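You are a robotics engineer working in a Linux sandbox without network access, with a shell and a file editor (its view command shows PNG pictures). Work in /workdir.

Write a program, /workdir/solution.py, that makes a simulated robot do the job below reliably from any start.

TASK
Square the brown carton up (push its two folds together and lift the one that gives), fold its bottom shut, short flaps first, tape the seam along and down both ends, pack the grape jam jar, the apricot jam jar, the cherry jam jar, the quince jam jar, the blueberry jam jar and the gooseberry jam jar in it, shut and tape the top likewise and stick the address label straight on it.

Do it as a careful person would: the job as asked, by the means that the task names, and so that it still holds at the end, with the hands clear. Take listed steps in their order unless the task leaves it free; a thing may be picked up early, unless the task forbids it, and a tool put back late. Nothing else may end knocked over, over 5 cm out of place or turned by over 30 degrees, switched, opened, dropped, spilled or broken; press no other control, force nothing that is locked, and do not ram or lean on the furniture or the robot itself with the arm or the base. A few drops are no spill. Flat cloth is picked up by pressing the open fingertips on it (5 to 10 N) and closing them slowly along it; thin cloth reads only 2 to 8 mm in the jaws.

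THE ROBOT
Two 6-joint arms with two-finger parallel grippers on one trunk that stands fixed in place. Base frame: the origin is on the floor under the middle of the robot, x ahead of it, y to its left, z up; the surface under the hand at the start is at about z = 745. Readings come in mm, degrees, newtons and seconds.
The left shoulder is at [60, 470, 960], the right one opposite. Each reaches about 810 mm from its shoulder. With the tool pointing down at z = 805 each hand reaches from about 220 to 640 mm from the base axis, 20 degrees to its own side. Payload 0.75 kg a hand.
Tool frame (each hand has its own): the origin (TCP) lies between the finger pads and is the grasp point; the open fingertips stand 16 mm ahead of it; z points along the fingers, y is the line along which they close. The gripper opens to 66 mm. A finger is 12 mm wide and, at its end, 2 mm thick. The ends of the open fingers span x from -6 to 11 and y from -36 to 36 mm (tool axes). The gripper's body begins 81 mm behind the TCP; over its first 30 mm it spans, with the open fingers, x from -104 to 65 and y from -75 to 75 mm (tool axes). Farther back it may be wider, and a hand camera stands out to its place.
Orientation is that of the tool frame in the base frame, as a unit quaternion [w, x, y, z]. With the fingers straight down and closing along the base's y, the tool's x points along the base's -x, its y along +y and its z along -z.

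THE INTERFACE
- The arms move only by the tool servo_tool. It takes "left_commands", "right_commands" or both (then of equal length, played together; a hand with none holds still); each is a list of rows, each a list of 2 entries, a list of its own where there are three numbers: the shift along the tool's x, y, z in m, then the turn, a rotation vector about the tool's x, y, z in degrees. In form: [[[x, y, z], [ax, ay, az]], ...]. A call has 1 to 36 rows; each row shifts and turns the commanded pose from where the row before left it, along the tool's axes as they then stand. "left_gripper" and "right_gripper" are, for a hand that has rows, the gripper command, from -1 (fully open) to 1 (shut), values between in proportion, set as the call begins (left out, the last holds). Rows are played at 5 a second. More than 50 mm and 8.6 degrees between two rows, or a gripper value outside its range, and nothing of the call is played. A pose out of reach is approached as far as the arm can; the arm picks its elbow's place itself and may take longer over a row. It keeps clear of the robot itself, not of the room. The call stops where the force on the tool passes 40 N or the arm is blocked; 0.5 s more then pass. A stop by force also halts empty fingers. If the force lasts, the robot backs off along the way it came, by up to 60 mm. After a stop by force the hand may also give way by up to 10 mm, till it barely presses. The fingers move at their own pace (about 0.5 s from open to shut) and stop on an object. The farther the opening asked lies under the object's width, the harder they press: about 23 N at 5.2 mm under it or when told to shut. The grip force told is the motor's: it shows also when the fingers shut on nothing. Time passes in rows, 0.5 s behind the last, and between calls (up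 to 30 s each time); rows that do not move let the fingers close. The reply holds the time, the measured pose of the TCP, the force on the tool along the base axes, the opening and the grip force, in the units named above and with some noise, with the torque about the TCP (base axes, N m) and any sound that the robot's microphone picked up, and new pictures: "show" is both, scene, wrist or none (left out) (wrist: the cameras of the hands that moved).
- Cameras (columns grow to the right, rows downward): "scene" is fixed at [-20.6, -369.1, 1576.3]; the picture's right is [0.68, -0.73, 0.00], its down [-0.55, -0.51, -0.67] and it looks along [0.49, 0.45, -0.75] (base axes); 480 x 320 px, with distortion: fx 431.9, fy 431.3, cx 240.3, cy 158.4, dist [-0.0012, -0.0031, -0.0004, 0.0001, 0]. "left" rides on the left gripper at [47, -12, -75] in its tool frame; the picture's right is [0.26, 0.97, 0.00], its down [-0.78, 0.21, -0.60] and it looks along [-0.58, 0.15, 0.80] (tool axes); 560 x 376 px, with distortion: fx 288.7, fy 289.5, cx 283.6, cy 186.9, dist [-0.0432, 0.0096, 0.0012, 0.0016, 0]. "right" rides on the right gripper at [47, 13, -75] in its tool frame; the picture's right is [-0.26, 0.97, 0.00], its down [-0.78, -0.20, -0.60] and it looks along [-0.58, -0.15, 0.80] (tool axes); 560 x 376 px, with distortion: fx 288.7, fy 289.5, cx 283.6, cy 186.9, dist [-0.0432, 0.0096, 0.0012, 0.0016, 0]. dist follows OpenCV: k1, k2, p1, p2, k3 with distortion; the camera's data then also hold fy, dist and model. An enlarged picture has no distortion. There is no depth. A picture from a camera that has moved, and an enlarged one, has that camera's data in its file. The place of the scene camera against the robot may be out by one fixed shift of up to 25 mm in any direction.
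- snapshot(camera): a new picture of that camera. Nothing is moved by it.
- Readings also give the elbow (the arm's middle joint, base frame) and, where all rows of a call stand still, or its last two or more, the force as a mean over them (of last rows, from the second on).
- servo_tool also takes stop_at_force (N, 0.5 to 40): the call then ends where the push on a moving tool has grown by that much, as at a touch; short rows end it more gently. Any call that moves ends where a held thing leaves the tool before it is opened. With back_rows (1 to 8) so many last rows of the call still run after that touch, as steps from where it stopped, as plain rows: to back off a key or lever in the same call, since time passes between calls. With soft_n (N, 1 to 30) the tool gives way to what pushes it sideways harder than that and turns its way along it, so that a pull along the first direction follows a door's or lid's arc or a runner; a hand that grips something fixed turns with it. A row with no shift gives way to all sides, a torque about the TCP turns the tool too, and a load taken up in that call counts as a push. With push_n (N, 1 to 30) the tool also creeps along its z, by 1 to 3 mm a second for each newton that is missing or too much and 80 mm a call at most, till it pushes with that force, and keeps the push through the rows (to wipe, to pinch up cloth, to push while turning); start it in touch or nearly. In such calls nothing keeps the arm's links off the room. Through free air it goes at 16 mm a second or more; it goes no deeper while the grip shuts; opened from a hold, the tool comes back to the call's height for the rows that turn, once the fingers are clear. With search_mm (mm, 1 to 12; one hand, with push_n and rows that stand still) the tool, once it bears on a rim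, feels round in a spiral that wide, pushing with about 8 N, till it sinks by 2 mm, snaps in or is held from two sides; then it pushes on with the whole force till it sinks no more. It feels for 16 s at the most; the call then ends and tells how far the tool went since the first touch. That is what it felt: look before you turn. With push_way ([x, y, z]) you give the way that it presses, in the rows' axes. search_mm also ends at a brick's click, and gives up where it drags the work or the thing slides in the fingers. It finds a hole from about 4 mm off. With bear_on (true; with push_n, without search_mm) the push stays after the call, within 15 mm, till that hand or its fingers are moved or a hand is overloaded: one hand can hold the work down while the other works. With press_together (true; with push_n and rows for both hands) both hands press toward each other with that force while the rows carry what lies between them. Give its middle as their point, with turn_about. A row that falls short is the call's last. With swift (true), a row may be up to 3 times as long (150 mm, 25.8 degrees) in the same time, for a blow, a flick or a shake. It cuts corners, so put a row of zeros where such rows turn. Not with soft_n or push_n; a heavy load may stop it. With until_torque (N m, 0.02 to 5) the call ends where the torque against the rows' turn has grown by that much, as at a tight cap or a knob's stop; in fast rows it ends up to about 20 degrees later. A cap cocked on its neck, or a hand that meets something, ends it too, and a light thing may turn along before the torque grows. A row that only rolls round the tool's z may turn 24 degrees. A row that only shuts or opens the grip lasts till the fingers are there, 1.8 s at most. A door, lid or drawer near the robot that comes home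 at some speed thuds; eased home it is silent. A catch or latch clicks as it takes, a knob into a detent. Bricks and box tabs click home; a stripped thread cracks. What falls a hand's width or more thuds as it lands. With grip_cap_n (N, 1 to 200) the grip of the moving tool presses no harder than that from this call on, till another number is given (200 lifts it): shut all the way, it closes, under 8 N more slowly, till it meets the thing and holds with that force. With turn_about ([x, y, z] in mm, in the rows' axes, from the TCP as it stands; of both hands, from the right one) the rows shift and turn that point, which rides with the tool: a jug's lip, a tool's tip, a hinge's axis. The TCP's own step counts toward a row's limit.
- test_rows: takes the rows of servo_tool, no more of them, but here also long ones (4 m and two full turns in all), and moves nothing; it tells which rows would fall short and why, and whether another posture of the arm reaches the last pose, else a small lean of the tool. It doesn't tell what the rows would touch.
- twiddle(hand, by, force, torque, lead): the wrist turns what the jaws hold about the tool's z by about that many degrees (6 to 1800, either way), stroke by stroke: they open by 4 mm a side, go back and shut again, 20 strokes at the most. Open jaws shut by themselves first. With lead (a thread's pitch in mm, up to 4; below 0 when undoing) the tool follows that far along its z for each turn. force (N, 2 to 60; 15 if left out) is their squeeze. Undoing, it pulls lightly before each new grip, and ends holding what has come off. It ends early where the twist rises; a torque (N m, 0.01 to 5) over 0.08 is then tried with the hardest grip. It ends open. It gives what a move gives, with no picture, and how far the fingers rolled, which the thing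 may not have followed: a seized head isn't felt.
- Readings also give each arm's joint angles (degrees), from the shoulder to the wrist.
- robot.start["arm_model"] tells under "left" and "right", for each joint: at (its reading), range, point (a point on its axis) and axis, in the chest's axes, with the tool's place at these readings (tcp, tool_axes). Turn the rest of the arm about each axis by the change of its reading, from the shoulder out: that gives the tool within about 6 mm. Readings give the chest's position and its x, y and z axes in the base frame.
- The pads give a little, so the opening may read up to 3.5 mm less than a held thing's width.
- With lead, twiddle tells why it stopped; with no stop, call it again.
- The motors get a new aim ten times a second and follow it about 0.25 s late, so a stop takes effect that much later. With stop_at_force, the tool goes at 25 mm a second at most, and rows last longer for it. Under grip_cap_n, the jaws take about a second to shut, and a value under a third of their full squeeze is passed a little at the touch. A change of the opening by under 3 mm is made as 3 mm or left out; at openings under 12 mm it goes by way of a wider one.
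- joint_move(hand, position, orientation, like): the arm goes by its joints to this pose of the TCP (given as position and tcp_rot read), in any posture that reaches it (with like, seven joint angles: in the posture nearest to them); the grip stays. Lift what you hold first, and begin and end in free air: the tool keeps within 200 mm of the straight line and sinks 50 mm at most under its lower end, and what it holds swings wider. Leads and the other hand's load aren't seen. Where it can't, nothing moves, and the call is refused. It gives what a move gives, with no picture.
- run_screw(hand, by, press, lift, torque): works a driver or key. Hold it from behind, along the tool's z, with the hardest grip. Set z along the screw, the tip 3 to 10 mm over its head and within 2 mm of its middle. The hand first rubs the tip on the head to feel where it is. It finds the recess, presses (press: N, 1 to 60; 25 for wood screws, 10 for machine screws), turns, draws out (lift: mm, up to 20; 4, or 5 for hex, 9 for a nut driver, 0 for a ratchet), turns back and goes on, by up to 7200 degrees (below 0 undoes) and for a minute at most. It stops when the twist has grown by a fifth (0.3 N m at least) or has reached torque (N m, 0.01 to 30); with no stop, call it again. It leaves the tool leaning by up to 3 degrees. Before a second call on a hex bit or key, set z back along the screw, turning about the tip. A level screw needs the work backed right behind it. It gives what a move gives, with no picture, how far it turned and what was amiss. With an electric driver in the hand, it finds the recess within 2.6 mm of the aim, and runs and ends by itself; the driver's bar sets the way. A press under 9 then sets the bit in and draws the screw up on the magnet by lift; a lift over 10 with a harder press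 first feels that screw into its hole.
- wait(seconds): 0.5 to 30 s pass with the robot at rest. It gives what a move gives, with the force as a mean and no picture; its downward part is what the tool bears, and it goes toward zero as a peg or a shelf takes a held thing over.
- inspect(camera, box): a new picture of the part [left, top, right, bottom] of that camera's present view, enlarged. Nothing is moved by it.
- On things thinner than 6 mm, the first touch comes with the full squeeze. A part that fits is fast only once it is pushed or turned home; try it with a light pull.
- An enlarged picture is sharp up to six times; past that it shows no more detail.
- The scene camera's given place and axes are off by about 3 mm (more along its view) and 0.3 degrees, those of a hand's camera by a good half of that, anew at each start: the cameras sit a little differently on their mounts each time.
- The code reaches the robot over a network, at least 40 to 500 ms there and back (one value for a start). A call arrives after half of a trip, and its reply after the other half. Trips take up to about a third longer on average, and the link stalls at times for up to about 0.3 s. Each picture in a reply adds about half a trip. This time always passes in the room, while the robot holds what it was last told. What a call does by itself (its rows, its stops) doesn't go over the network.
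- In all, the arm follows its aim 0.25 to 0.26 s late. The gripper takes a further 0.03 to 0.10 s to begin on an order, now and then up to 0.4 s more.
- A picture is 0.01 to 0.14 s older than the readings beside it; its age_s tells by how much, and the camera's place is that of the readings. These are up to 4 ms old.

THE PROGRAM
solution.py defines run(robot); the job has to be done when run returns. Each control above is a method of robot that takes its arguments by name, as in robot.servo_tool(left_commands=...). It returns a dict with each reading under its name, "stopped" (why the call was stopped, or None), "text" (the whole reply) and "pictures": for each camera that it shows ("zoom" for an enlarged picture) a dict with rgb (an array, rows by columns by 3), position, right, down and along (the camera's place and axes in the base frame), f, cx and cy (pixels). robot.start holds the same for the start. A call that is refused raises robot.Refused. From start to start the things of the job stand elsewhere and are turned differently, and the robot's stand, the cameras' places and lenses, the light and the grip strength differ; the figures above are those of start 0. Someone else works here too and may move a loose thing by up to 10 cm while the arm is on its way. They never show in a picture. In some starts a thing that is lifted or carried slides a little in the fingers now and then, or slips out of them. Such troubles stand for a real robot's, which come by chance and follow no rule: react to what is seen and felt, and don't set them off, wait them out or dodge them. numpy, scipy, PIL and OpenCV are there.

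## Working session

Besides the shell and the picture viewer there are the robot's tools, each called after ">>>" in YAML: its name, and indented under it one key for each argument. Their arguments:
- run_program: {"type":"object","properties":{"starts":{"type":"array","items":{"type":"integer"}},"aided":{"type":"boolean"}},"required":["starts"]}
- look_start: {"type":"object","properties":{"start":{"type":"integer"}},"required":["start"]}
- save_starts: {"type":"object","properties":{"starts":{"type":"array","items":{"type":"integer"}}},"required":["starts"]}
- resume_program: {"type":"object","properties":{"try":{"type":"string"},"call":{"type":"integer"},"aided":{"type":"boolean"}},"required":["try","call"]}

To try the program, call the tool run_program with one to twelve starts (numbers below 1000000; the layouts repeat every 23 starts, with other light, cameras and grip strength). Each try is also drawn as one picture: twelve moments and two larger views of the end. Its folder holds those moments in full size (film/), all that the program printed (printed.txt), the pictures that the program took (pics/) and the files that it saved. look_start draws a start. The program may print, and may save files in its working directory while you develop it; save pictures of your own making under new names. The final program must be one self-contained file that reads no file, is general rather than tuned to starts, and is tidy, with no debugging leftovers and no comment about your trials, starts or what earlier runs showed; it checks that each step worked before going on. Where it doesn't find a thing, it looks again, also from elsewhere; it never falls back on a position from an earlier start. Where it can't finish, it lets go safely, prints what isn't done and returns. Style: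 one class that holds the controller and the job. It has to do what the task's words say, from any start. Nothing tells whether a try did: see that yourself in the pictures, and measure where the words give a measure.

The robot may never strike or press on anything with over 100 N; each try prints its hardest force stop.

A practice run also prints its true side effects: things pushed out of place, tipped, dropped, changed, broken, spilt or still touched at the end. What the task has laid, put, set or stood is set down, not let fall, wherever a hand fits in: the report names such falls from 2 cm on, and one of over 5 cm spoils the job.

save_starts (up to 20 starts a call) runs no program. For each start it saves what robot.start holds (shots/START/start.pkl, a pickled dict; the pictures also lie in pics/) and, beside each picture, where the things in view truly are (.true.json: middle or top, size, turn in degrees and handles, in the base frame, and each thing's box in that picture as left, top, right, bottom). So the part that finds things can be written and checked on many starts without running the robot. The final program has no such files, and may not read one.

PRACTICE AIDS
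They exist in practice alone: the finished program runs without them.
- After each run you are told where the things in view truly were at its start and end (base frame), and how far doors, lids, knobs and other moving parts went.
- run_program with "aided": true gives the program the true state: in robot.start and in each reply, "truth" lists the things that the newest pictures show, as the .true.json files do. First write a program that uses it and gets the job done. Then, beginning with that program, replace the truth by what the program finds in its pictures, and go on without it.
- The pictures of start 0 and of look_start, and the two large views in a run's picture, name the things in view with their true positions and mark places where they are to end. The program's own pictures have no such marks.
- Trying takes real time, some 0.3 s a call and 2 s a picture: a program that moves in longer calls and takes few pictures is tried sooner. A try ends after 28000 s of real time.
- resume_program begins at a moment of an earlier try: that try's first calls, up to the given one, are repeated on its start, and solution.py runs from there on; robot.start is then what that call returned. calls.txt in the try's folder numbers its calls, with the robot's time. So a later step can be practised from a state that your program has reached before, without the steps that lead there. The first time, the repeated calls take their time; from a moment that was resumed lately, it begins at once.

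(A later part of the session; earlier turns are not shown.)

```bash
cd /workdir; cat sm.sh lg.sh; for r in 47 59 56 58; do echo == $r; grep -n -A32 -m1 "square_up" runs/120_start$r/log.txt | cut -c1-170 | grep -v " s square_up\| s park" | head -22; done
```

```text
#!/bin/sh
# sm.sh run-prefix: troubles and notable lines of all its starts
for d in /workdir/runs/$1_*; do echo "# $(basename $d)"; grep -E "${P:-^TROUBLE|^EXC|^END|^MOVED|^NO |CONF|SEE|SHOVE|label \[|  state|PLAN.* -}" $d/log.txt | sed 's/-0 /0 /g; s/\[0 0 0 0|0 0 0 0\]//; s/(the readings.*call/call/; s/; the commanded.*call/ call/; s/stopped in row//' | cut -c1-${C:-170} | head -${N:-14}; done
#!/bin/sh
# lg.sh run [from-pattern] [to-pattern]: log without the swings
sed -n "/${2:-^}/,/${3:-^NEVER}/p" /workdir/runs/$1*/log.txt | grep -vE '^\.[0-9]+ s |^MARK| park:' | grep -vE "${X:-^NEVER}" | sed 's/-0 /0 /g; s/-0|/0|/g; s/-0]/0]/g; s/\[0 0 0 0|0 0 0 0\]//g' | cut -c1-${C:-170}
== 47
113-.conf 371 36 y66.1 r0 k50.6 [-2 -1 -3 -2|2 1 1 1] 0.89/198
114-.118 p square_up:1593 |l [381 194 889] e[0.8 0.8 0.6] F[-1 2 -1] w60 |r [361 -124 888] e[-1.3 -1.2 -0.5] F[-4 -1 -2] w60
115-.119 p square_up:1594 |l [381 191 889] e[0.9 1 1 ] F[0 1 0] w26 |r [362 -121 888] e[0.1 -0.9 0 ] F[-1 0 -2] w26
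116-.120 p square_up:1595 |l [379 195 889] e[-0.2 -0.8 0.2] F[3 -1 -3] w26 |r [362 -125 888] e[-0.6 0.4 -0.2] F[2 0 -2] w26
117-.121 p square_up:1598 |l [380 194 889] e[1.2 2.7 0.3] F[0 2 0] w21 |r [364 -123 888] e[1.7 -1.7 -0.7] F[1 -1 -2] w18 STOP stopped in row 5 (left hand): the held thing
118-TROUBLE square_up:1598/move_both:1018/play:1001/check:970 stopped in row 5 (left hand): the held thing left the tool; the commanded pose is now the measured one call 
119-  state 375 35 y74.2 r0 k30.9 [-0 -0 -2 -1|2 1 1 -1] z119 p-0
120-.123 p let_go:2243 |l [381 194 889] e[0.2 -0.2 0.7] F[0 0 -6] w46
121-.124 p draw_off:2233 |l [379 240 944] e[0.3 -1.6 6 ] F[1 -1 -1] w46
122-.125 p let_go:2243 |r [366 -124 890] e[1.5 -0.9 2.3] F[0 -1 -6] w43
123-.126 p draw_off:2233 |r [367 -169 945] e[1.4 1.8 7.5] F[0 0 -2] w43
125-.128 p park:1186 |l [289 297 1127] e[1.4 1.3 -4.2] F[1 0 -4] w66
127-.130 p park:1186 |r [288 -296 1128] e[0.4 -0.2 -3.6] F[0 -1 1] w66
128-  BOX 363 35 y80.5 r0 k33.6 [1 1 -1 -4|2 1 1 -2] 0.85/403 err 0 5 0 0 1 1 1 1 -2
131-.conf 360 33 y85.2 r0 k34.4 [-0 1 2 -2|2 1 1 -2] 0.70/254
132-.139 p square_up:1593 |l [351 191 888] e[-1.1 0.8 -0.1] F[-2 1 -1] w60 |r [372 -120 890] e[-1.6 0 1.3] F[-4 -2 -1] w60
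133-.140 p square_up:1594 |l [353 188 889] e[0.6 0.9 1 ] F[-2 1 -1] w26 |r [374 -117 889] e[0.3 0 1 ] F[1 0 -1] w26
134-.141 p square_up:1595 |l [348 204 888] e[-2.2 0 -0.5] F[-3 0 -2] w26 |r [374 -134 887] e[-1.5 -0.1 -1 ] F[-2 -1 -1] w26
135-.142 p square_up:1598 |l [350 202 890] e[0.2 1.5 1.4] F[0 0 0] w15 |r [378 -132 889] e[2.7 -2 0.7] F[3 0 -1] w14
136-.143 p square_up:1599 |l [350 201 890] e[-0.1 9.7 1.6] F[0 2 0] w13 |r [378 -132 889] e[2.7 -10.1 0.6] F[0 -2 1] w14 STOP stopped in row 1 (left hand): the held thing
137-TROUBLE square_up:1599/move_both:1018/play:1001/check:970 stopped in row 1 (left hand): the held thing left the tool; the commanded pose is now the measured one call 
138-  state 367 39 y88.4 r-3 k14.7 [-0 -0 -2 -1|2 1 1 -2] z120 p0
== 59
109-.conf 372 -12 y70.4 r0 k50.7 [-1 -2 -2 -0|0 2 0 -1] 0.87/192
110-.114 p square_up:1593 |l [369 145 887] e[-0.1 0.5 -1.1] F[-1 2 -3] w60 |r [371 -173 888] e[-0.9 -0.7 -0.4] F[-1 0 -2] w60
111-.115 p square_up:1594 |l [369 141 889] e[-0.3 0 0.3] F[-2 2 1] w26 |r [372 -170 889] e[-0.2 -0.9 1 ] F[-3 -2 1] w26
112-.116 p square_up:1595 |l [369 145 889] e[-0.1 -1.3 0.9] F[0 -1 1] w26 |r [372 -174 888] e[-0.6 1.3 -0.6] F[-1 1 -2] w26
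113-.117 p square_up:1598 |l [372 145 890] e[3.5 1.9 1.4] F[0 0 0] w18 |r [375 -175 888] e[2.5 -3.8 -0.1] F[-1 0 0] w18 STOP stopped in row 5 (left hand): the held thing 
114-TROUBLE square_up:1598/move_both:1018/play:1001/check:970 stopped in row 5 (left hand): the held thing left the tool; the commanded pose is now the measured one call 
115-  state 368 -13 y78.3 r-0 k29.6 [0 -1 -1 0|0 1 0 -1] z119 p0
116-.119 p let_go:2243 |l [372 145 891] e[0.2 0.1 1.4] F[0 -1 -5] w44
117-.120 p draw_off:2233 |l [368 189 946] e[1 -2.7 7.1] F[4 -2 -1] w44
118-.121 p let_go:2243 |r [376 -174 892] e[1.6 0.9 3.9] F[3 0 -5] w43
119-.122 p draw_off:2233 |r [378 -222 944] e[-0.5 0.6 5.8] F[-6 0 0] w43
121-.124 p park:1186 |l [287 295 1129] e[-0.8 -0.6 -2.3] F[0 -2 -2] w66
124-.127 p park:1186 |r [290 -296 1132] e[1.9 0.4 0.3] F[5 3 3] w66
125-  BOX 378 -16 y76.9 r0 k38.7 [3 0 -1 1|1 4 -0 -2] 0.85/387 err 6 -3 -0 -0 1 3 1 1 1
130-.conf 378 -16 y77.4 r0 k37.7 [0 -2 -1 -1|1 4 -0 -2] 0.81/216
131-.138 p square_up:1593 |l [372 142 889] e[0 0.4 0.8] F[-3 1 2] w60 |r [384 -173 889] e[-0.5 1 0.5] F[-1 -2 -1] w60
132-.139 p square_up:1594 |l [371 139 889] e[-0.8 0.6 0.5] F[-2 1 0] w26 |r [386 -171 889] e[1 -0.3 0.9] F[-1 0 -1] w26
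133-.140 p square_up:1595 |l [369 151 887] e[-1.2 0.1 -1.1] F[-2 0 1] w26 |r [385 -184 889] e[-1 -0.1 0.3] F[3 1 -3] w26
134-.141 p square_up:1598 |l [373 149 888] e[2.5 1.5 -0.9] F[4 1 -2] w16 |r [387 -182 889] e[0.8 -2.5 0.2] F[0 -3 -1] w15
135-.142 p square_up:1599 |l [377 148 887] e[7.5 8.9 -1.3] F[-1 7 0] w16 |r [392 -182 889] e[6 -9.6 0.2] F[1 -7 1] w13
136-.143 p square_up:1598 |l [374 142 887] e[3.7 4.5 -1.3] F[0 4 0] w16 |r [392 -180 889] e[6.3 -9.6 1 ] F[-5 -6 3] w20
137-.144 p square_up:1599 |l [370 119 889] e[-0.2 -1 0.7] F[3 -2 0] w19 |r [385 -153 888] e[-0.4 -0.2 0 ] F[-4 -1 -1] w19
== 56
113-.conf 363 33 y73.9 r0 k51.7 [2 1 -1 0|1 1 1 -0] 0.84/189
114-.118 p square_up:1593 |l [349 192 888] e[-0.8 -0.2 -0.4] F[-1 0 1] w60 |r [373 -124 888] e[0.5 0.1 -0.2] F[2 1 -1] w60
115-.119 p square_up:1594 |l [350 189 888] e[-0.3 0.3 -0.5] F[-1 0 -3] w26 |r [373 -120 889] e[1 0.5 0.6] F[3 1 1] w26
116-.120 p square_up:1595 |l [349 194 889] e[-0.6 -0.1 0.6] F[2 -1 -2] w26 |r [370 -124 887] e[-3 1.6 -1 ] F[-1 1 -2] w26
117-.121 p square_up:1598 |l [349 192 889] e[-0.1 1.7 0.2] F[-2 1 0] w18 |r [374 -123 888] e[1.6 -1.5 -0.5] F[1 0 -2] w18
118-.122 p square_up:1599 |l [350 173 889] e[0.1 2.2 0.6] F[-2 2 -1] w18 |r [375 -105 888] e[2.3 -2.1 -0.9] F[3 0 -3] w18
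119-.123 p square_up:1598 |l [353 171 888] e[2.2 2.2 -0.1] F[2 0 -3] w26 |r [374 -103 888] e[2.5 -2.6 -0.3] F[0 -3 0] w26
120-.124 p square_up:1599 |l [357 115 887] e[7.8 10.2 -1.2] F[0 8 2] w25 |r [379 -45 887] e[5.8 -8.2 -1.3] F[-4 -9 0] w26
121-.state 365 34 y42.7 r0 k135.0 [-0 -0 -1 -0|1 1 1 -1] z119 p0
122-.127 p square_up:1602 |l [348 210 889] e[0.3 -0.2 1 ] F[0 -1 1] w27 |r [374 -141 888] e[-1.2 0.8 0.1] F[0 -1 -1] w26
124-.129 p park:1186 |l [288 295 1127] e[-0.1 -0.5 -4.3] F[0 -1 1] w66
126-.131 p park:1186 |r [289 -297 1128] e[1 -0.8 -4.1] F[0 2 1] w66
127-  BOX 362 31 y55.2 r0 k98.6 [1 -1 -1 -0|1 1 -0 0] 0.89/383 err 4 0 0 0 0 1 -1 -0 -0
128-TURN left [335.   10.  144.5] [35, 2, 40, 15, 0, -1] 44
129-.135 s carry:1545 |l [319 99 1020] e[-2.1 2.7 2.6] F[-6 9 -4] w66
130-.conf 361 31 y55.2 r0 k99.4 [0 2 -1 -3|1 1 1 -0] 0.88/284
131-.139 p carry:1547 |l [321 97 944] e[0.1 0.4 1.2] F[2 0 0] w66
132-.140 p pinch:1538 |l [321 97 944] e[0.2 0.3 1.3] F[0 0 0] w3
133-.141 p carry:1550 |l [269 -28 957] e[-0.9 0.7 -2.2] F[0 2 -2] w3
134-.142 p carry:1551 |l [262 -38 945] e[0.4 1.6 -0.5] F[-1 4 -3] w3
135-.state 338 2 y144.5 r-5 k88.7 [-0 -0 -2 -0|1 1 0 0] z126 p0
136-.144 p carry:1556 |l [262 -38 945] e[0.5 1.8 0 ] F[-1 6 -2] w30
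== 58
111-.conf 375 48 y76.1 r0 k50.9 [-0 1 -3 -1|1 2 0 -1] 0.87/191
112-.116 p square_up:1593 |l [358 205 888] e[0 1.1 -0.2] F[-2 1 -1] w60 |r [392 -111 889] e[0 -0.1 0.8] F[0 0 -1] w60
113-.117 p square_up:1594 |l [358 201 888] e[-0.5 0 -0.5] F[-2 2 -3] w26 |r [391 -108 890] e[-0.2 -0.2 1.2] F[-2 0 -1] w26
114-.118 p square_up:1595 |l [358 206 890] e[0.7 0 1.5] F[0 1 2] w26 |r [392 -115 888] e[-1.1 -1.6 0 ] F[-1 0 -2] w26
115-.119 p square_up:1598 |l [358 203 888] e[-0.3 0.9 0 ] F[0 1 -2] w18 |r [392 -111 890] e[0 -1.2 1.3] F[0 -1 0] w18
116-.120 p square_up:1599 |l [359 187 888] e[0.6 3.6 -0.7] F[-4 4 -2] w16 |r [394 -96 889] e[2.8 -5.5 1.1] F[2 -2 0] w18
117-.121 p square_up:1598 |l [363 183 888] e[3.5 2.3 -0.3] F[2 2 -1] w26 |r [394 -92 891] e[3.5 -4.7 2.1] F[-4 -4 1] w26
118-.122 p square_up:1599 |l [365 124 886] e[4.3 7.5 -2.1] F[0 6 0] w26 |r [394 -31 889] e[5.2 -7.1 0.6] F[-5 -6 0] w26
119-.state 377 48 y43.7 r0 k134.9 [-0 -0 -3 -1|1 2 0 -1] z119 p-0
120-.125 p square_up:1602 |l [354 224 888] e[-1.4 1.4 -0.7] F[2 0 -4] w26 |r [394 -128 886] e[-1.1 1.1 -1.9] F[0 0 -3] w26
122-.127 p park:1186 |l [289 296 1128] e[0.9 0.5 -3.9] F[2 -1 1] w66
124-.129 p park:1186 |r [289 -296 1128] e[0.7 -0.6 -3.6] F[1 -2 -4] w66
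125-  BOX 369 46 y54.3 r0 k98.9 [0 -1 -3 -3|2 1 0 -0] 0.90/378 err 0 -4 0 -0 0 0 -1 0 -1
126-TURN left [335.   10.  -35.5] [35, 2, 0, 0, 0, 1] 54
127-.133 s carry:1545 |l [307 85 1020] e[0.3 3.4 2.5] F[-6 11 -5] w66
128-.conf 370 45 y54.3 r0 k100.3 [1 -0 -4 -3|3 1 1 0] 0.88/307
129-.137 p carry:1547 |l [308 83 943] e[1.3 1.3 1 ] F[1 0 0] w66
130-.138 p pinch:1538 |l [308 83 943] e[1 1.6 1 ] F[1 1 0] w2
131-.139 p carry:1550 |l [368 71 960] e[-0.3 0.2 0.9] F[3 -3 0] w2
132-.140 p carry:1551 |l [376 83 942] e[-0.8 0.8 -2.4] F[1 -1 -3] w2
133-.state 326 25 y-35.5 r-3 k89.3 [-0 -0 -4 -1|2 1 0 -0] z123 p0
134-.142 p carry:1556 |l [376 83 943] e[-1.1 1.1 -2.2] F[0 0 -2] w30
```

```bash
cd /workdir && X='^\.see|^calib' C=150 ./lg.sh 120_start54 "== 1" | head -90; echo; X='^\.see|^calib' C=150 ./lg.sh 120_start51 "== 0" | head -12; grep -B12 -A14 -m1 "come down" runs/120_start52/log.txt | grep -v " s " | cut -c1-150
```

```text
== 1 squaring the carton up
GOAL [368.  65.   0.] 6
WAY 84 2 [([363.0, 65.0, -2.0], (90, -70, -70))]
  CONF 394 53 y-1.4 r90 k12.0  0.75/34 err 3 -1 0 0 10 0 0 0 0
.51 p slide:1478 |l [467 187 762] e[0.3 0.1 0.8] F[0 0 0] w66 |r [456 -92 763] e[0.6 -1.6 2 ] F[-1 -1 0] w66
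.52 p slide:1479 |l [465 180 762] e[-1.1 3.9 1 ] F[-6 10 0] w66 |r [457 -82 764] e[1.2 -3 2.3] F[-4 -10 1] w66
.53 p slide:1480 |l [439 195 762] e[0.6 2.1 0.6] F[1 6 0] w66 |r [439 -67 764] e[0.5 -4.6 2.2] F[-9 -15 1] w66
.54 p slide:1481 |l [439 202 762] e[0.6 -0.4 0.9] F[4 -4 -1] w66 |r [437 -70 764] e[-1.2 2.3 2.3] F[6 5 0] w66
.55 p slide:1482 |l [437 210 810] e[-0.8 0.7 -1.7] F[3 -2 -2] w66 |r [437 -80 811] e[-0.7 -0.8 0 ] F[-5 -4 -1] w66
  BOX 364 62 y-1.3 r90 k4.0  0.76/242 err -3 -2 0 0 2 0 0 0 0
.conf 370 65 y-1.4 r90 k2.9  0.74/83
.67 p open_up:1495 |r [281 -92 766] e[-0.5 -1 0.2] F[-2 -2 0] w0
.68 p open_up:1496 |r [283 -90 759] e[0.8 0.7 8.4] F[-5 -11 13] w0
table 1.4
.69 p open_up:1499 |r [283 -77 764] e[0.5 -0.2 0 ] F[3 2 -2] w0
.70 p open_up:1501 |r [285 -58 762] e[2.7 0.7 4.5] F[-3 -4 3] w0
landed 3.5
.71 p open_up:1503 |r [284 -59 762] e[2 0.1 1.5] F[1 0 5] w0
.conf 372 71 y-2.2 r90 k3.5  0.86/45
TROUBLE set_up:1652/open_up:1504/confirm:1360/check_place:1352 the carton isn't where it was call 73
  state 369 68 y-1.3 r90 k2.1 [0 0 0 -2|0 0 0 0] z6 p-0
.75 p let_go:2243 |l [517 45 814] e[1.5 -0.1 6 ] F[0 1 2] w66
.76 p draw_off:2233 |l [519 86 867] e[1.6 0.7 -1.3] F[10 -4 -2] w66
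.77 p let_go:2243 |r [285 -56 769] e[2.2 2.9 8.3] F[2 -2 7] w24
.78 p draw_off:2233 |r [295 -96 822] e[-0.4 1.2 1.4] F[1 1 -1] w25
  BOX 370 80 y-2.5 r90 k3.1  0.80/227 err 2 -1 1 0 1 0 0 0 0
GOAL [368.  65.   0.] 6
WAY 67 1 [([370.0, 66.0, -3.0], (90, -70, -70))]
  CONF 375 81 y-3.6 r90 k11.7  0.78/34 err 6 0 0 0 10 0 0 0 1
.91 p slide:1478 |l [445 217 762] e[-1.2 1.3 0.3] F[-5 3 -1] w66 |r [436 -62 764] e[1.9 -1 2.4] F[1 -1 0] w66
.92 p slide:1479 |l [444 208 762] e[-2 3 0.8] F[-1 9 2] w66 |r [435 -54 764] e[0.7 -3.6 2.3] F[-7 -14 2] w66
.93 p slide:1480 |l [440 197 763] e[1.8 4.4 1.1] F[3 7 2] w66 |r [440 -65 764] e[2 -2.8 2.4] F[-8 -14 0] w66
.94 p slide:1481 |l [437 204 761] e[-0.5 1.3 0.1] F[0 1 -2] w66 |r [436 -71 764] e[-1.6 1.7 2.2] F[-1 0 1] w66
.95 p slide:1482 |l [436 211 810] e[-2.2 1.3 -1.7] F[1 -2 -1] w66 |r [437 -79 811] e[-0.9 1.1 -0.7] F[6 4 -2] w66
  BOX 363 64 y-1.1 r90 k4.3  0.79/241 err -4 -2 0 0 2 0 0 0 0
  CONF 371 79 y-1.3 r90 k7.4  0.78/80 err 3 12 -1 0 5 0 0 0 1
TROUBLE set_up:1652/open_up:1494/confirm:1360/check_place:1352 the carton isn't where it was call 106
  state 368 67 y-0.8 r90 k2.1 [0 0 0 -1|0 0 0 0] z6 p-0
.108 p let_go:2243 |l [516 49 815] e[1.4 1.6 6.8] F[-10 5 2] w66
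.109 p draw_off:2233 |l [520 88 869] e[2.5 -0.2 1 ] F[10 -4 -1] w66
.110 p let_go:2243 |r [285 -93 791] e[3.1 1.4 4.2] F[2 2 2] w66
.111 p draw_off:2233 |r [293 -132 847] e[-1.3 0.2 0 ] F[-1 1 -2] w66
  BOX 370 65 y-0.1 r90 k2.9  0.78/234 err 2 -2 1 0 1 0 0 0 0
GOAL [368.  65.   0.] 6
.conf 370 68 y-1.4 r90 k3.1  0.66/85
.123 p open_up:1495 |r [291 -90 765] e[2.1 -0.8 0.1] F[2 1 0] w0
.124 p open_up:1496 |r [291 -89 759] e[2 -0.2 8.5] F[-5 -11 12] w0
table 1.5
.125 p open_up:1499 |r [288 -76 764] e[-0.8 -1.3 -0.8] F[-1 0 -2] w0
.126 p settle:1035 |r [289 -75 765] e[0.4 0.3 0.3] F[0 0 0] w0
.127 p open_up:1501 |r [292 -57 762] e[3.2 -0.5 4.6] F[-3 -5 4] w0
landed 3.6
.128 p open_up:1503 |r [292 -58 762] e[3.3 -0.6 1.6] F[2 2 5] w0
.conf 371 71 y-2.1 r90 k2.8  0.83/43
.131 p open_up:1505 |l [522 52 770] e[-0.3 0.6 1.3] F[0 0 0] w66
.132 p open_up:1506 |l [510 48 770] e[-2.9 -3.8 1.4] F[4 -2 -2] w66
.133 p open_up:1507 |l [506 51 795] e[-3.6 -1.8 -2.8] F[2 0 -4] w66
.state 365 70 y-0.4 r90 k12.1 [0 0 0 -1|0 0 0 0] z18 p-0
.135 p open_up:1509 |r [288 -52 762] e[-1 1.1 1.6] F[-3 -4 6] w0
.136 p open_up:1510 |l [504 51 795] e[-5.2 -1.6 -2.4] F[6 4 -3] w66 |r [288 -52 762] e[-1 1.2 1.2] F[-6 -1 19] w0
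.137 p open_up:1511 |l [494 50 827] e[-1.6 -3.2 1.3] F[17 -2 -1] w66
.state 358 70 y-0.3 r91 k25.5 [2 0 0 -1|0 0 0 0] z35 p-0
.139 p open_up:1513 |l [357 46 899] e[-19.1 -11.7 0.9] F[2 1 -1] w66
.state 287 67 y-0.2 r93 k96.3 [3 0 2 -1|0 0 3 0] z75 p0
.141 p open_up:1515 |l [512 54 849] e[0.1 1.9 0.3] F[3 -1 -1] w66
.142 p open_up:1516 |r [289 -95 786] e[0.6 -1.4 -1.4] F[2 1 -2] w0
  BOX 350 68 y0.1 r90 k36.5 [-4 9 -2 0|-1 0 2 1] 0.74/338 err 0 0 0 0 -2 0 0 0 0
STAND [360.   50.   75.1] 8
.conf 351 69 y0.2 r90 k38.6 [-2 -2 -2 -3|-2 0 2 1] 0.74/235
.155 p carry:1547 |r [323 -8 848] e[-2.4 -0.8 -0.2] F[-3 -4 0] w66
.156 p pinch:1538 |r [325 -8 849] e[-0.3 -0.6 1.2] F[0 0 0] w3
.157 p carry:1550 |r [313 39 965] e[-0.2 2.1 6.4] F[2 5 3] w2
.158 p carry:1551 |r [298 44 955] e[-1.5 4.2 10 ] F[1 5 7] w2
TROUBLE wrapped:2441/set_up:1657/carry:1553 the carton has come down on something call 158
  state 363 67 y77.1 r1 k47.7 [-4 0 -10 9|-1 0 2 1] z121 p1
.160 p let_go:2243 |l [288 295 1132] e[0 -0.8 0.5] F[3 -1 1] w66
.161 p draw_off:2233 |l [291 311 1206] e[-0.3 0.2 -0.4] F[1 0 0] w66
.162 p let_go:2240 |r [297 42 961] e[-2.3 1.5 0.4] F[1 1 -1] w2
.163 p retrace:2227 |r [340 0 929] e[2.8 0.8 3.6] F[3 0 4] w2
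.164 p retrace:2227 |r [330 -8 852] e[4.6 -0.8 3.9] F[1 -1 1] w2
.165 p let_go:2243 |r [330 -8 853] e[4.7 -0.3 4.7] F[2 2 1] w28
.166 p draw_off:2233 |r [311 -50 898] e[-0.9 1.2 -2.3] F[1 3 -4] w28
  BOX 360 -125 y175.6 r90 k14.0  0.23/321 err 40 21 90 24 -19 1 0 6 -1
TROUBLE recover:2249/find_carton:1338 the carton isn't to be seen call 178
  state 320 -146 y-94.2 r114 k146.6 [1 0 0 0|-1 1 -6 1] z93 p27
.180 p let_go:2243 |l [288 295 1132] e[0.5 -0.5 0.4] F[3 -1 0] w66
.181 p draw_off:2233 |l [290 311 1206] e[-0.7 0.4 -0.7] F[-3 1 -5] w66
.182 p let_go:2243 |r [288 -295 1131] e[0.4 0.6 -0.5] F[2 2 1] w66
.183 p draw_off:2233 |r [291 -311 1207] e[-0.6 0.2 0.3] F[-1 0 -2] w66
  BOX 362 -123 y-182.1 r90 k11.9  0.27/336 err 42 23 92 24 -21 1 0 6 -1

== 0 finding the things
  BOX 364 -91 y-3.4 r90 k4.1  0.85/224 err -4 -4 0 0 2 0 0 0 0
== 1 squaring the carton up
GOAL [368.  15.   0.] 0
  BOX 363 -91 y-3.4 r90 k4.2  0.86/224 err -4 -4 0 0 2 0 0 0 0
  BOX 364 -91 y-3.2 r90 k4.1  0.86/225 err -4 -4 0 0 2 0 0 0 0
  BOX 364 -91 y-3.3 r90 k4.3  0.85/225 err -4 -4 0 0 2 0 0 0 0
  BOX 364 -91 y-3.4 r90 k4.2  0.85/224 err -4 -4 0 0 2 0 0 0 0
  BOX 363 -91 y-3.3 r90 k4.1  0.85/224 err -4 -4 0 0 2 0 0 0 0
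  BOX 363 -91 y-3.4 r90 k4.2  0.86/224 err -4 -4 0 0 2 0 0 0 0
  BOX 364 -91 y-3.2 r90 k4.1  0.86/225 err -4 -4 0 0 2 0 0 0 0
TROUBLE wrapped:2441/set_up:1652/open_up:1488/lay_out:1417 the flat carton won't slide into place call 66
.103 p park:1186 |r [288 -295 1129] e[-0.1 0.8 -2.3] F[0 0 -2] w66
  BOX 350 25 y6.0 r90 k40.2 [-0 2 -3 -3|-0 0 0 -0] 0.79/307 err 2 -5 -1 0 -1 0 0 -3 -2
STAND [360.   60.   73.6] 10
.conf 351 26 y6.1 r90 k40.6 [0 3 -3 -2|-0 0 1 -1] 0.75/221
.112 p carry:1547 |r [331 -56 847] e[0.1 -1.4 -0.7] F[1 0 -2] w66
.113 p pinch:1538 |r [332 -55 848] e[1.2 -1.1 0.4] F[-2 0 1] w3
.114 p carry:1550 |r [309 47 967] e[0.6 0.6 7.7] F[1 4 6] w2
.115 p carry:1551 |r [305 47 966] e[10.4 -2.6 20.7] F[1 2 13] w2
TROUBLE wrapped:2441/set_up:1657/carry:1553 the carton has come down on something call 115
  state 369 74 y75.9 r5 k50.5 [-0 -0 -16 -1|-0 0 0 -0] z132 p4
.117 p let_go:2243 |l [288 295 1132] e[0.3 -0.6 0.4] F[1 -1 1] w66
.118 p draw_off:2233 |l [290 310 1206] e[-1.4 -0.3 -0.4] F[-2 0 -2] w66
.119 p let_go:2240 |r [300 47 969] e[4.4 -2.8 9.4] F[-1 -5 4] w2
.120 p retrace:2227 |r [339 -47 923] e[0.5 -2.1 -0.8] F[2 0 4] w2
.121 p retrace:2227 |r [335 -55 850] e[4 -1.1 2.3] F[0 0 1] w2
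.122 p let_go:2243 |r [333 -55 850] e[2.5 -0.8 2.1] F[2 0 1] w28
.123 p draw_off:2233 |r [320 -103 891] e[-2 0.3 -0.7] F[1 2 -5] w28
.126 p park:1186 |r [287 -295 1128] e[-0.9 1.3 -3.6] F[1 0 -4] w66
```

View /workdir/runs/120_start54/film.png

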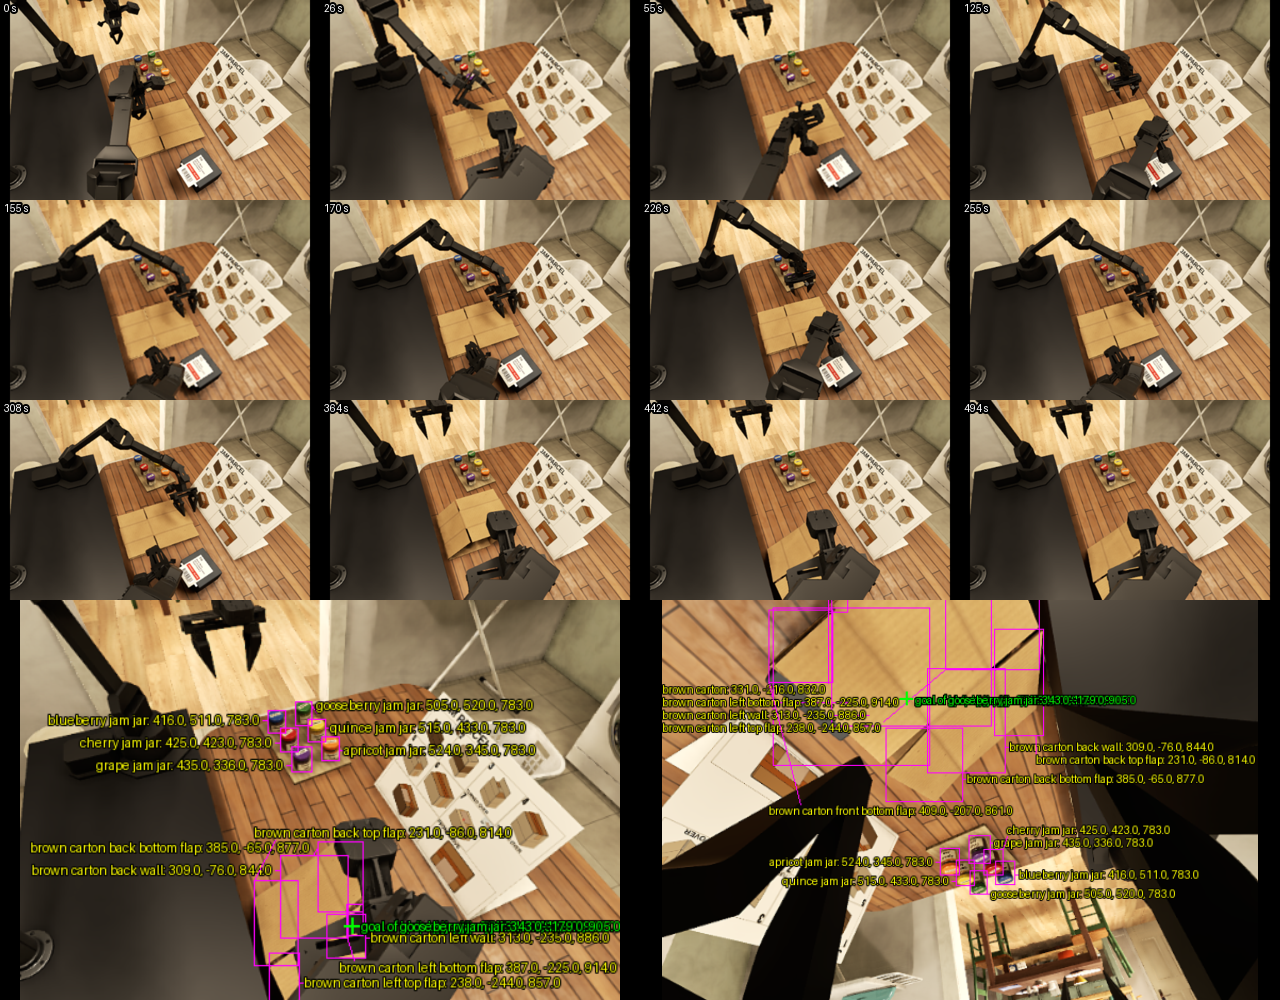

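```bash
cd /workdir && grep -H "^MOVED" runs/1[12]*/log.txt | cut -c6-150 | tail -22; grep -B8 -A22 -m1 "left the tool" runs/120_start57/log.txt | grep -v " s " | cut -c1-160; for r in 48 61; do grep -H "^TROUBLE\|BOX\|CONF" runs/120_start$r/log.txt | cut -c6-150 | head -8; done
```

```text
117_start0/log.txt:MOVED apricot [348.0, 392.0, 783.0] [350.0, 400.0, 783.0] 179.0 178.0 call 114
117_start21/log.txt:MOVED grape [380.0, 233.0, 783.0] [390.0, 249.0, 783.0] -81.0 -67.0 call 169
117_start21/log.txt:MOVED apricot [381.0, 143.0, 783.0] [402.0, 162.0, 783.0] -103.0 -104.0 call 169
117_start26/log.txt:MOVED grape [375.0, -53.0, 781.0] [382.0, -59.0, 781.0] 101.0 102.0 call 686
118_start0/log.txt:MOVED grape [436.0, 413.0, 783.0] [409.0, 399.0, 783.0] -159.0 -161.0 call 701
118_start21/log.txt:MOVED grape [380.0, 233.0, 783.0] [384.0, 252.0, 783.0] -81.0 -80.0 call 210
119_start19/log.txt:MOVED quince [480.0, 410.0, 783.0] [473.0, 415.0, 783.0] 111.0 109.0 call 514
119_start19/log.txt:MOVED quince [473.0, 415.0, 783.0] [551.0, 352.0, 783.0] 109.0 120.0 call 528
119_start29/log.txt:MOVED red tape gun [344.0, 74.0, 772.0] [353.0, 127.0, 772.0] 40.0 -9.0 call 443
119_start4/log.txt:MOVED apricot [503.0, 463.0, 783.0] [493.0, 403.0, 783.0] 104.0 104.0 call 408
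119_start7/log.txt:MOVED quince [514.0, 346.0, 783.0] [439.0, 365.0, 783.0] -105.0 -105.0 call 491
120_start57/log.txt:MOVED blueberry [345.0, 414.0, 783.0] [228.0, 447.0, 773.0] 28.0 131.0 call 587
.see find blueberry 346 412 812 0.56/24 err 1 -2 1
PACK (0, 10, 0) 28
.see pack blueberry 343 412 812 0.66/24 err -2 -2 1
.582 p pack:2124 |l [343 412 835] e[0.2 0.1 0.5] F[1 -1 0] w66
.583 p pack:2126 |l [343 412 814] e[-0.2 0.3 0 ] F[-1 1 -1] w66
.584 p pack:2127 |l [343 412 814] e[-0.2 0.3 0 ] F[1 1 -1] w47
.585 p pack:2131 |l [341 412 833] e[-1.9 0.3 -1 ] F[0 0 -3] w47
.586 p pack:2132 |l [342 411 972] e[47.2 402.5 -6 ] F[2 0 0] w0 STOP stopped in row 5 (left hand): the held thing left the tool; the commanded pose is now the m
TROUBLE pack:2132/move:1005/play:1001/check:970 stopped in row 5 (left hand): the held thing left the tool; the commanded pose is now the measured one call 586
MOVED blueberry [345.0, 414.0, 783.0] [228.0, 447.0, 773.0] 28.0 131.0 call 587
  state 337 15 y-37.0 r-0 k88.4 [1 -25 -8 -20|90 89 90 90] z50 p-0
.588 p let_go:2243 |l [343 411 973] e[0.8 0 1.5] F[2 0 -3] w25
.589 p draw_off:2233 |l [348 418 1053] e[0.3 -0.7 4.8] F[-1 0 -1] w25
.590 p let_go:2243 |r [289 -293 1133] e[0.1 0.6 0.7] F[-1 0 -5] w66
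.591 p draw_off:2233 |r [290 -309 1211] e[-1.5 -0.2 3.8] F[0 0 -2] w66
.593 p park:1186 |l [289 297 1128] e[0.8 1.3 -3.6] F[1 0 -1] w66
  BOX 338 14 y-37.1 r0 k88.1 [2 -24 -8 -23|90 89 90 89] 0.84/475 err 1 -0 -0 0 -0 1 1 -0 -3
  SEE find blueberry 343 412 812 0.03/24 err 115 -35 11
  SEE find blueberry 343 412 812 0.04/48 err 115 -35 11
  SEE find blueberry 343 412 812 0.04/48 err 115 -35 11
  SEE find blueberry 343 412 812 0.02/48 err 115 -35 11
  SEE find blueberry 343 412 812 0.04/48 err 115 -35 11
TROUBLE wrapped:2441/pack:2094/find:1317 the blueberry isn't to be seen call 607
120_start48/log.txt:  BOX 371 -55 y2.2 r90 k3.8 [0 0 0 0|0 0 0 0] 0.81/223 err -2 1 1 0 2 0 0 0 0
120_start48/log.txt:  BOX 371 72 y5.4 r90 k3.3 [0 0 0 0|0 0 0 0] 0.84/231 err -2 -0 1 -0 1 0 0 0 0
120_start48/log.txt:  BOX 356 74 y4.5 r90 k37.8 [-3 15 -1 -1|-2 0 1 0] 0.80/339 err -0 -1 0 -0 -1 0 0 0 0
120_start48/log.txt:  BOX 356 35 y72.0 r0 k46.6 [-0 -0 -0 -0|1 1 -0 0] 0.88/433 err 1 -1 -1 -0 -1 -0 -0 -0 1
120_start48/log.txt:TROUBLE square_up:1599/move_both:1018/play:1001/check:970 stopped in row 3 (left hand): the held thing left the tool; the com
120_start48/log.txt:  BOX 365 34 y78.3 r0 k34.4 [3 1 0 1|3 4 0 -0] 0.86/379 err 2 -3 -0 -0 1 3 1 1 2
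120_start48/log.txt:TROUBLE square_up:1598/move_both:1018/play:1001/check:970 stopped in row 5 (left hand): the held thing left the tool; the com
120_start48/log.txt:  BOX 351 27 y87.2 r0 k30.6 [-0 0 -1 0|4 3 1 -1] 0.83/475 err 1 -1 -0 0 -1 -0 0 -0 1
120_start61/log.txt:  BOX 416 -95 y-5.4 r90 k3.0 [0 0 0 0|0 0 0 0] 0.91/218 err -3 3 0 0 1 0 0 0 0
120_start61/log.txt:  CONF 424 -95 y-4.9 r90 k8.4 [0 0 0 0|0 0 0 0] 0.77/58 err 6 3 1 -0 6 0 0 0 0
120_start61/log.txt:TROUBLE lay_out:1415/slide:1473/confirm:1360/check_place:1352 the carton isn't where it was call 50
120_start61/log.txt:  BOX 416 -95 y-5.4 r90 k3.0 [0 0 0 0|0 0 0 0] 0.91/219 err -3 4 0 0 1 0 0 0 0
120_start61/log.txt:  CONF 424 -95 y-4.9 r90 k8.2 [0 0 0 0|0 0 0 0] 0.75/59 err 6 3 1 -0 6 0 0 0 0
120_start61/log.txt:  BOX 370 -94 y0.2 r90 k2.7 [0 0 0 0|0 0 0 0] 0.84/226 err -4 3 1 -0 1 0 0 -0 0
120_start61/log.txt:  BOX 355 -99 y1.1 r90 k32.8 [-4 0 -2 0|-3 -0 -0 0] 0.76/320 err -4 4 0 0 -2 -4 0 -4 0
120_start61/log.txt:  BOX 371 -55 y78.2 r0 k44.6 [-1 -2 1 0|1 2 0 0] 0.83/416 err -3 3 -0 -0 -1 -1 -2 1 2
```

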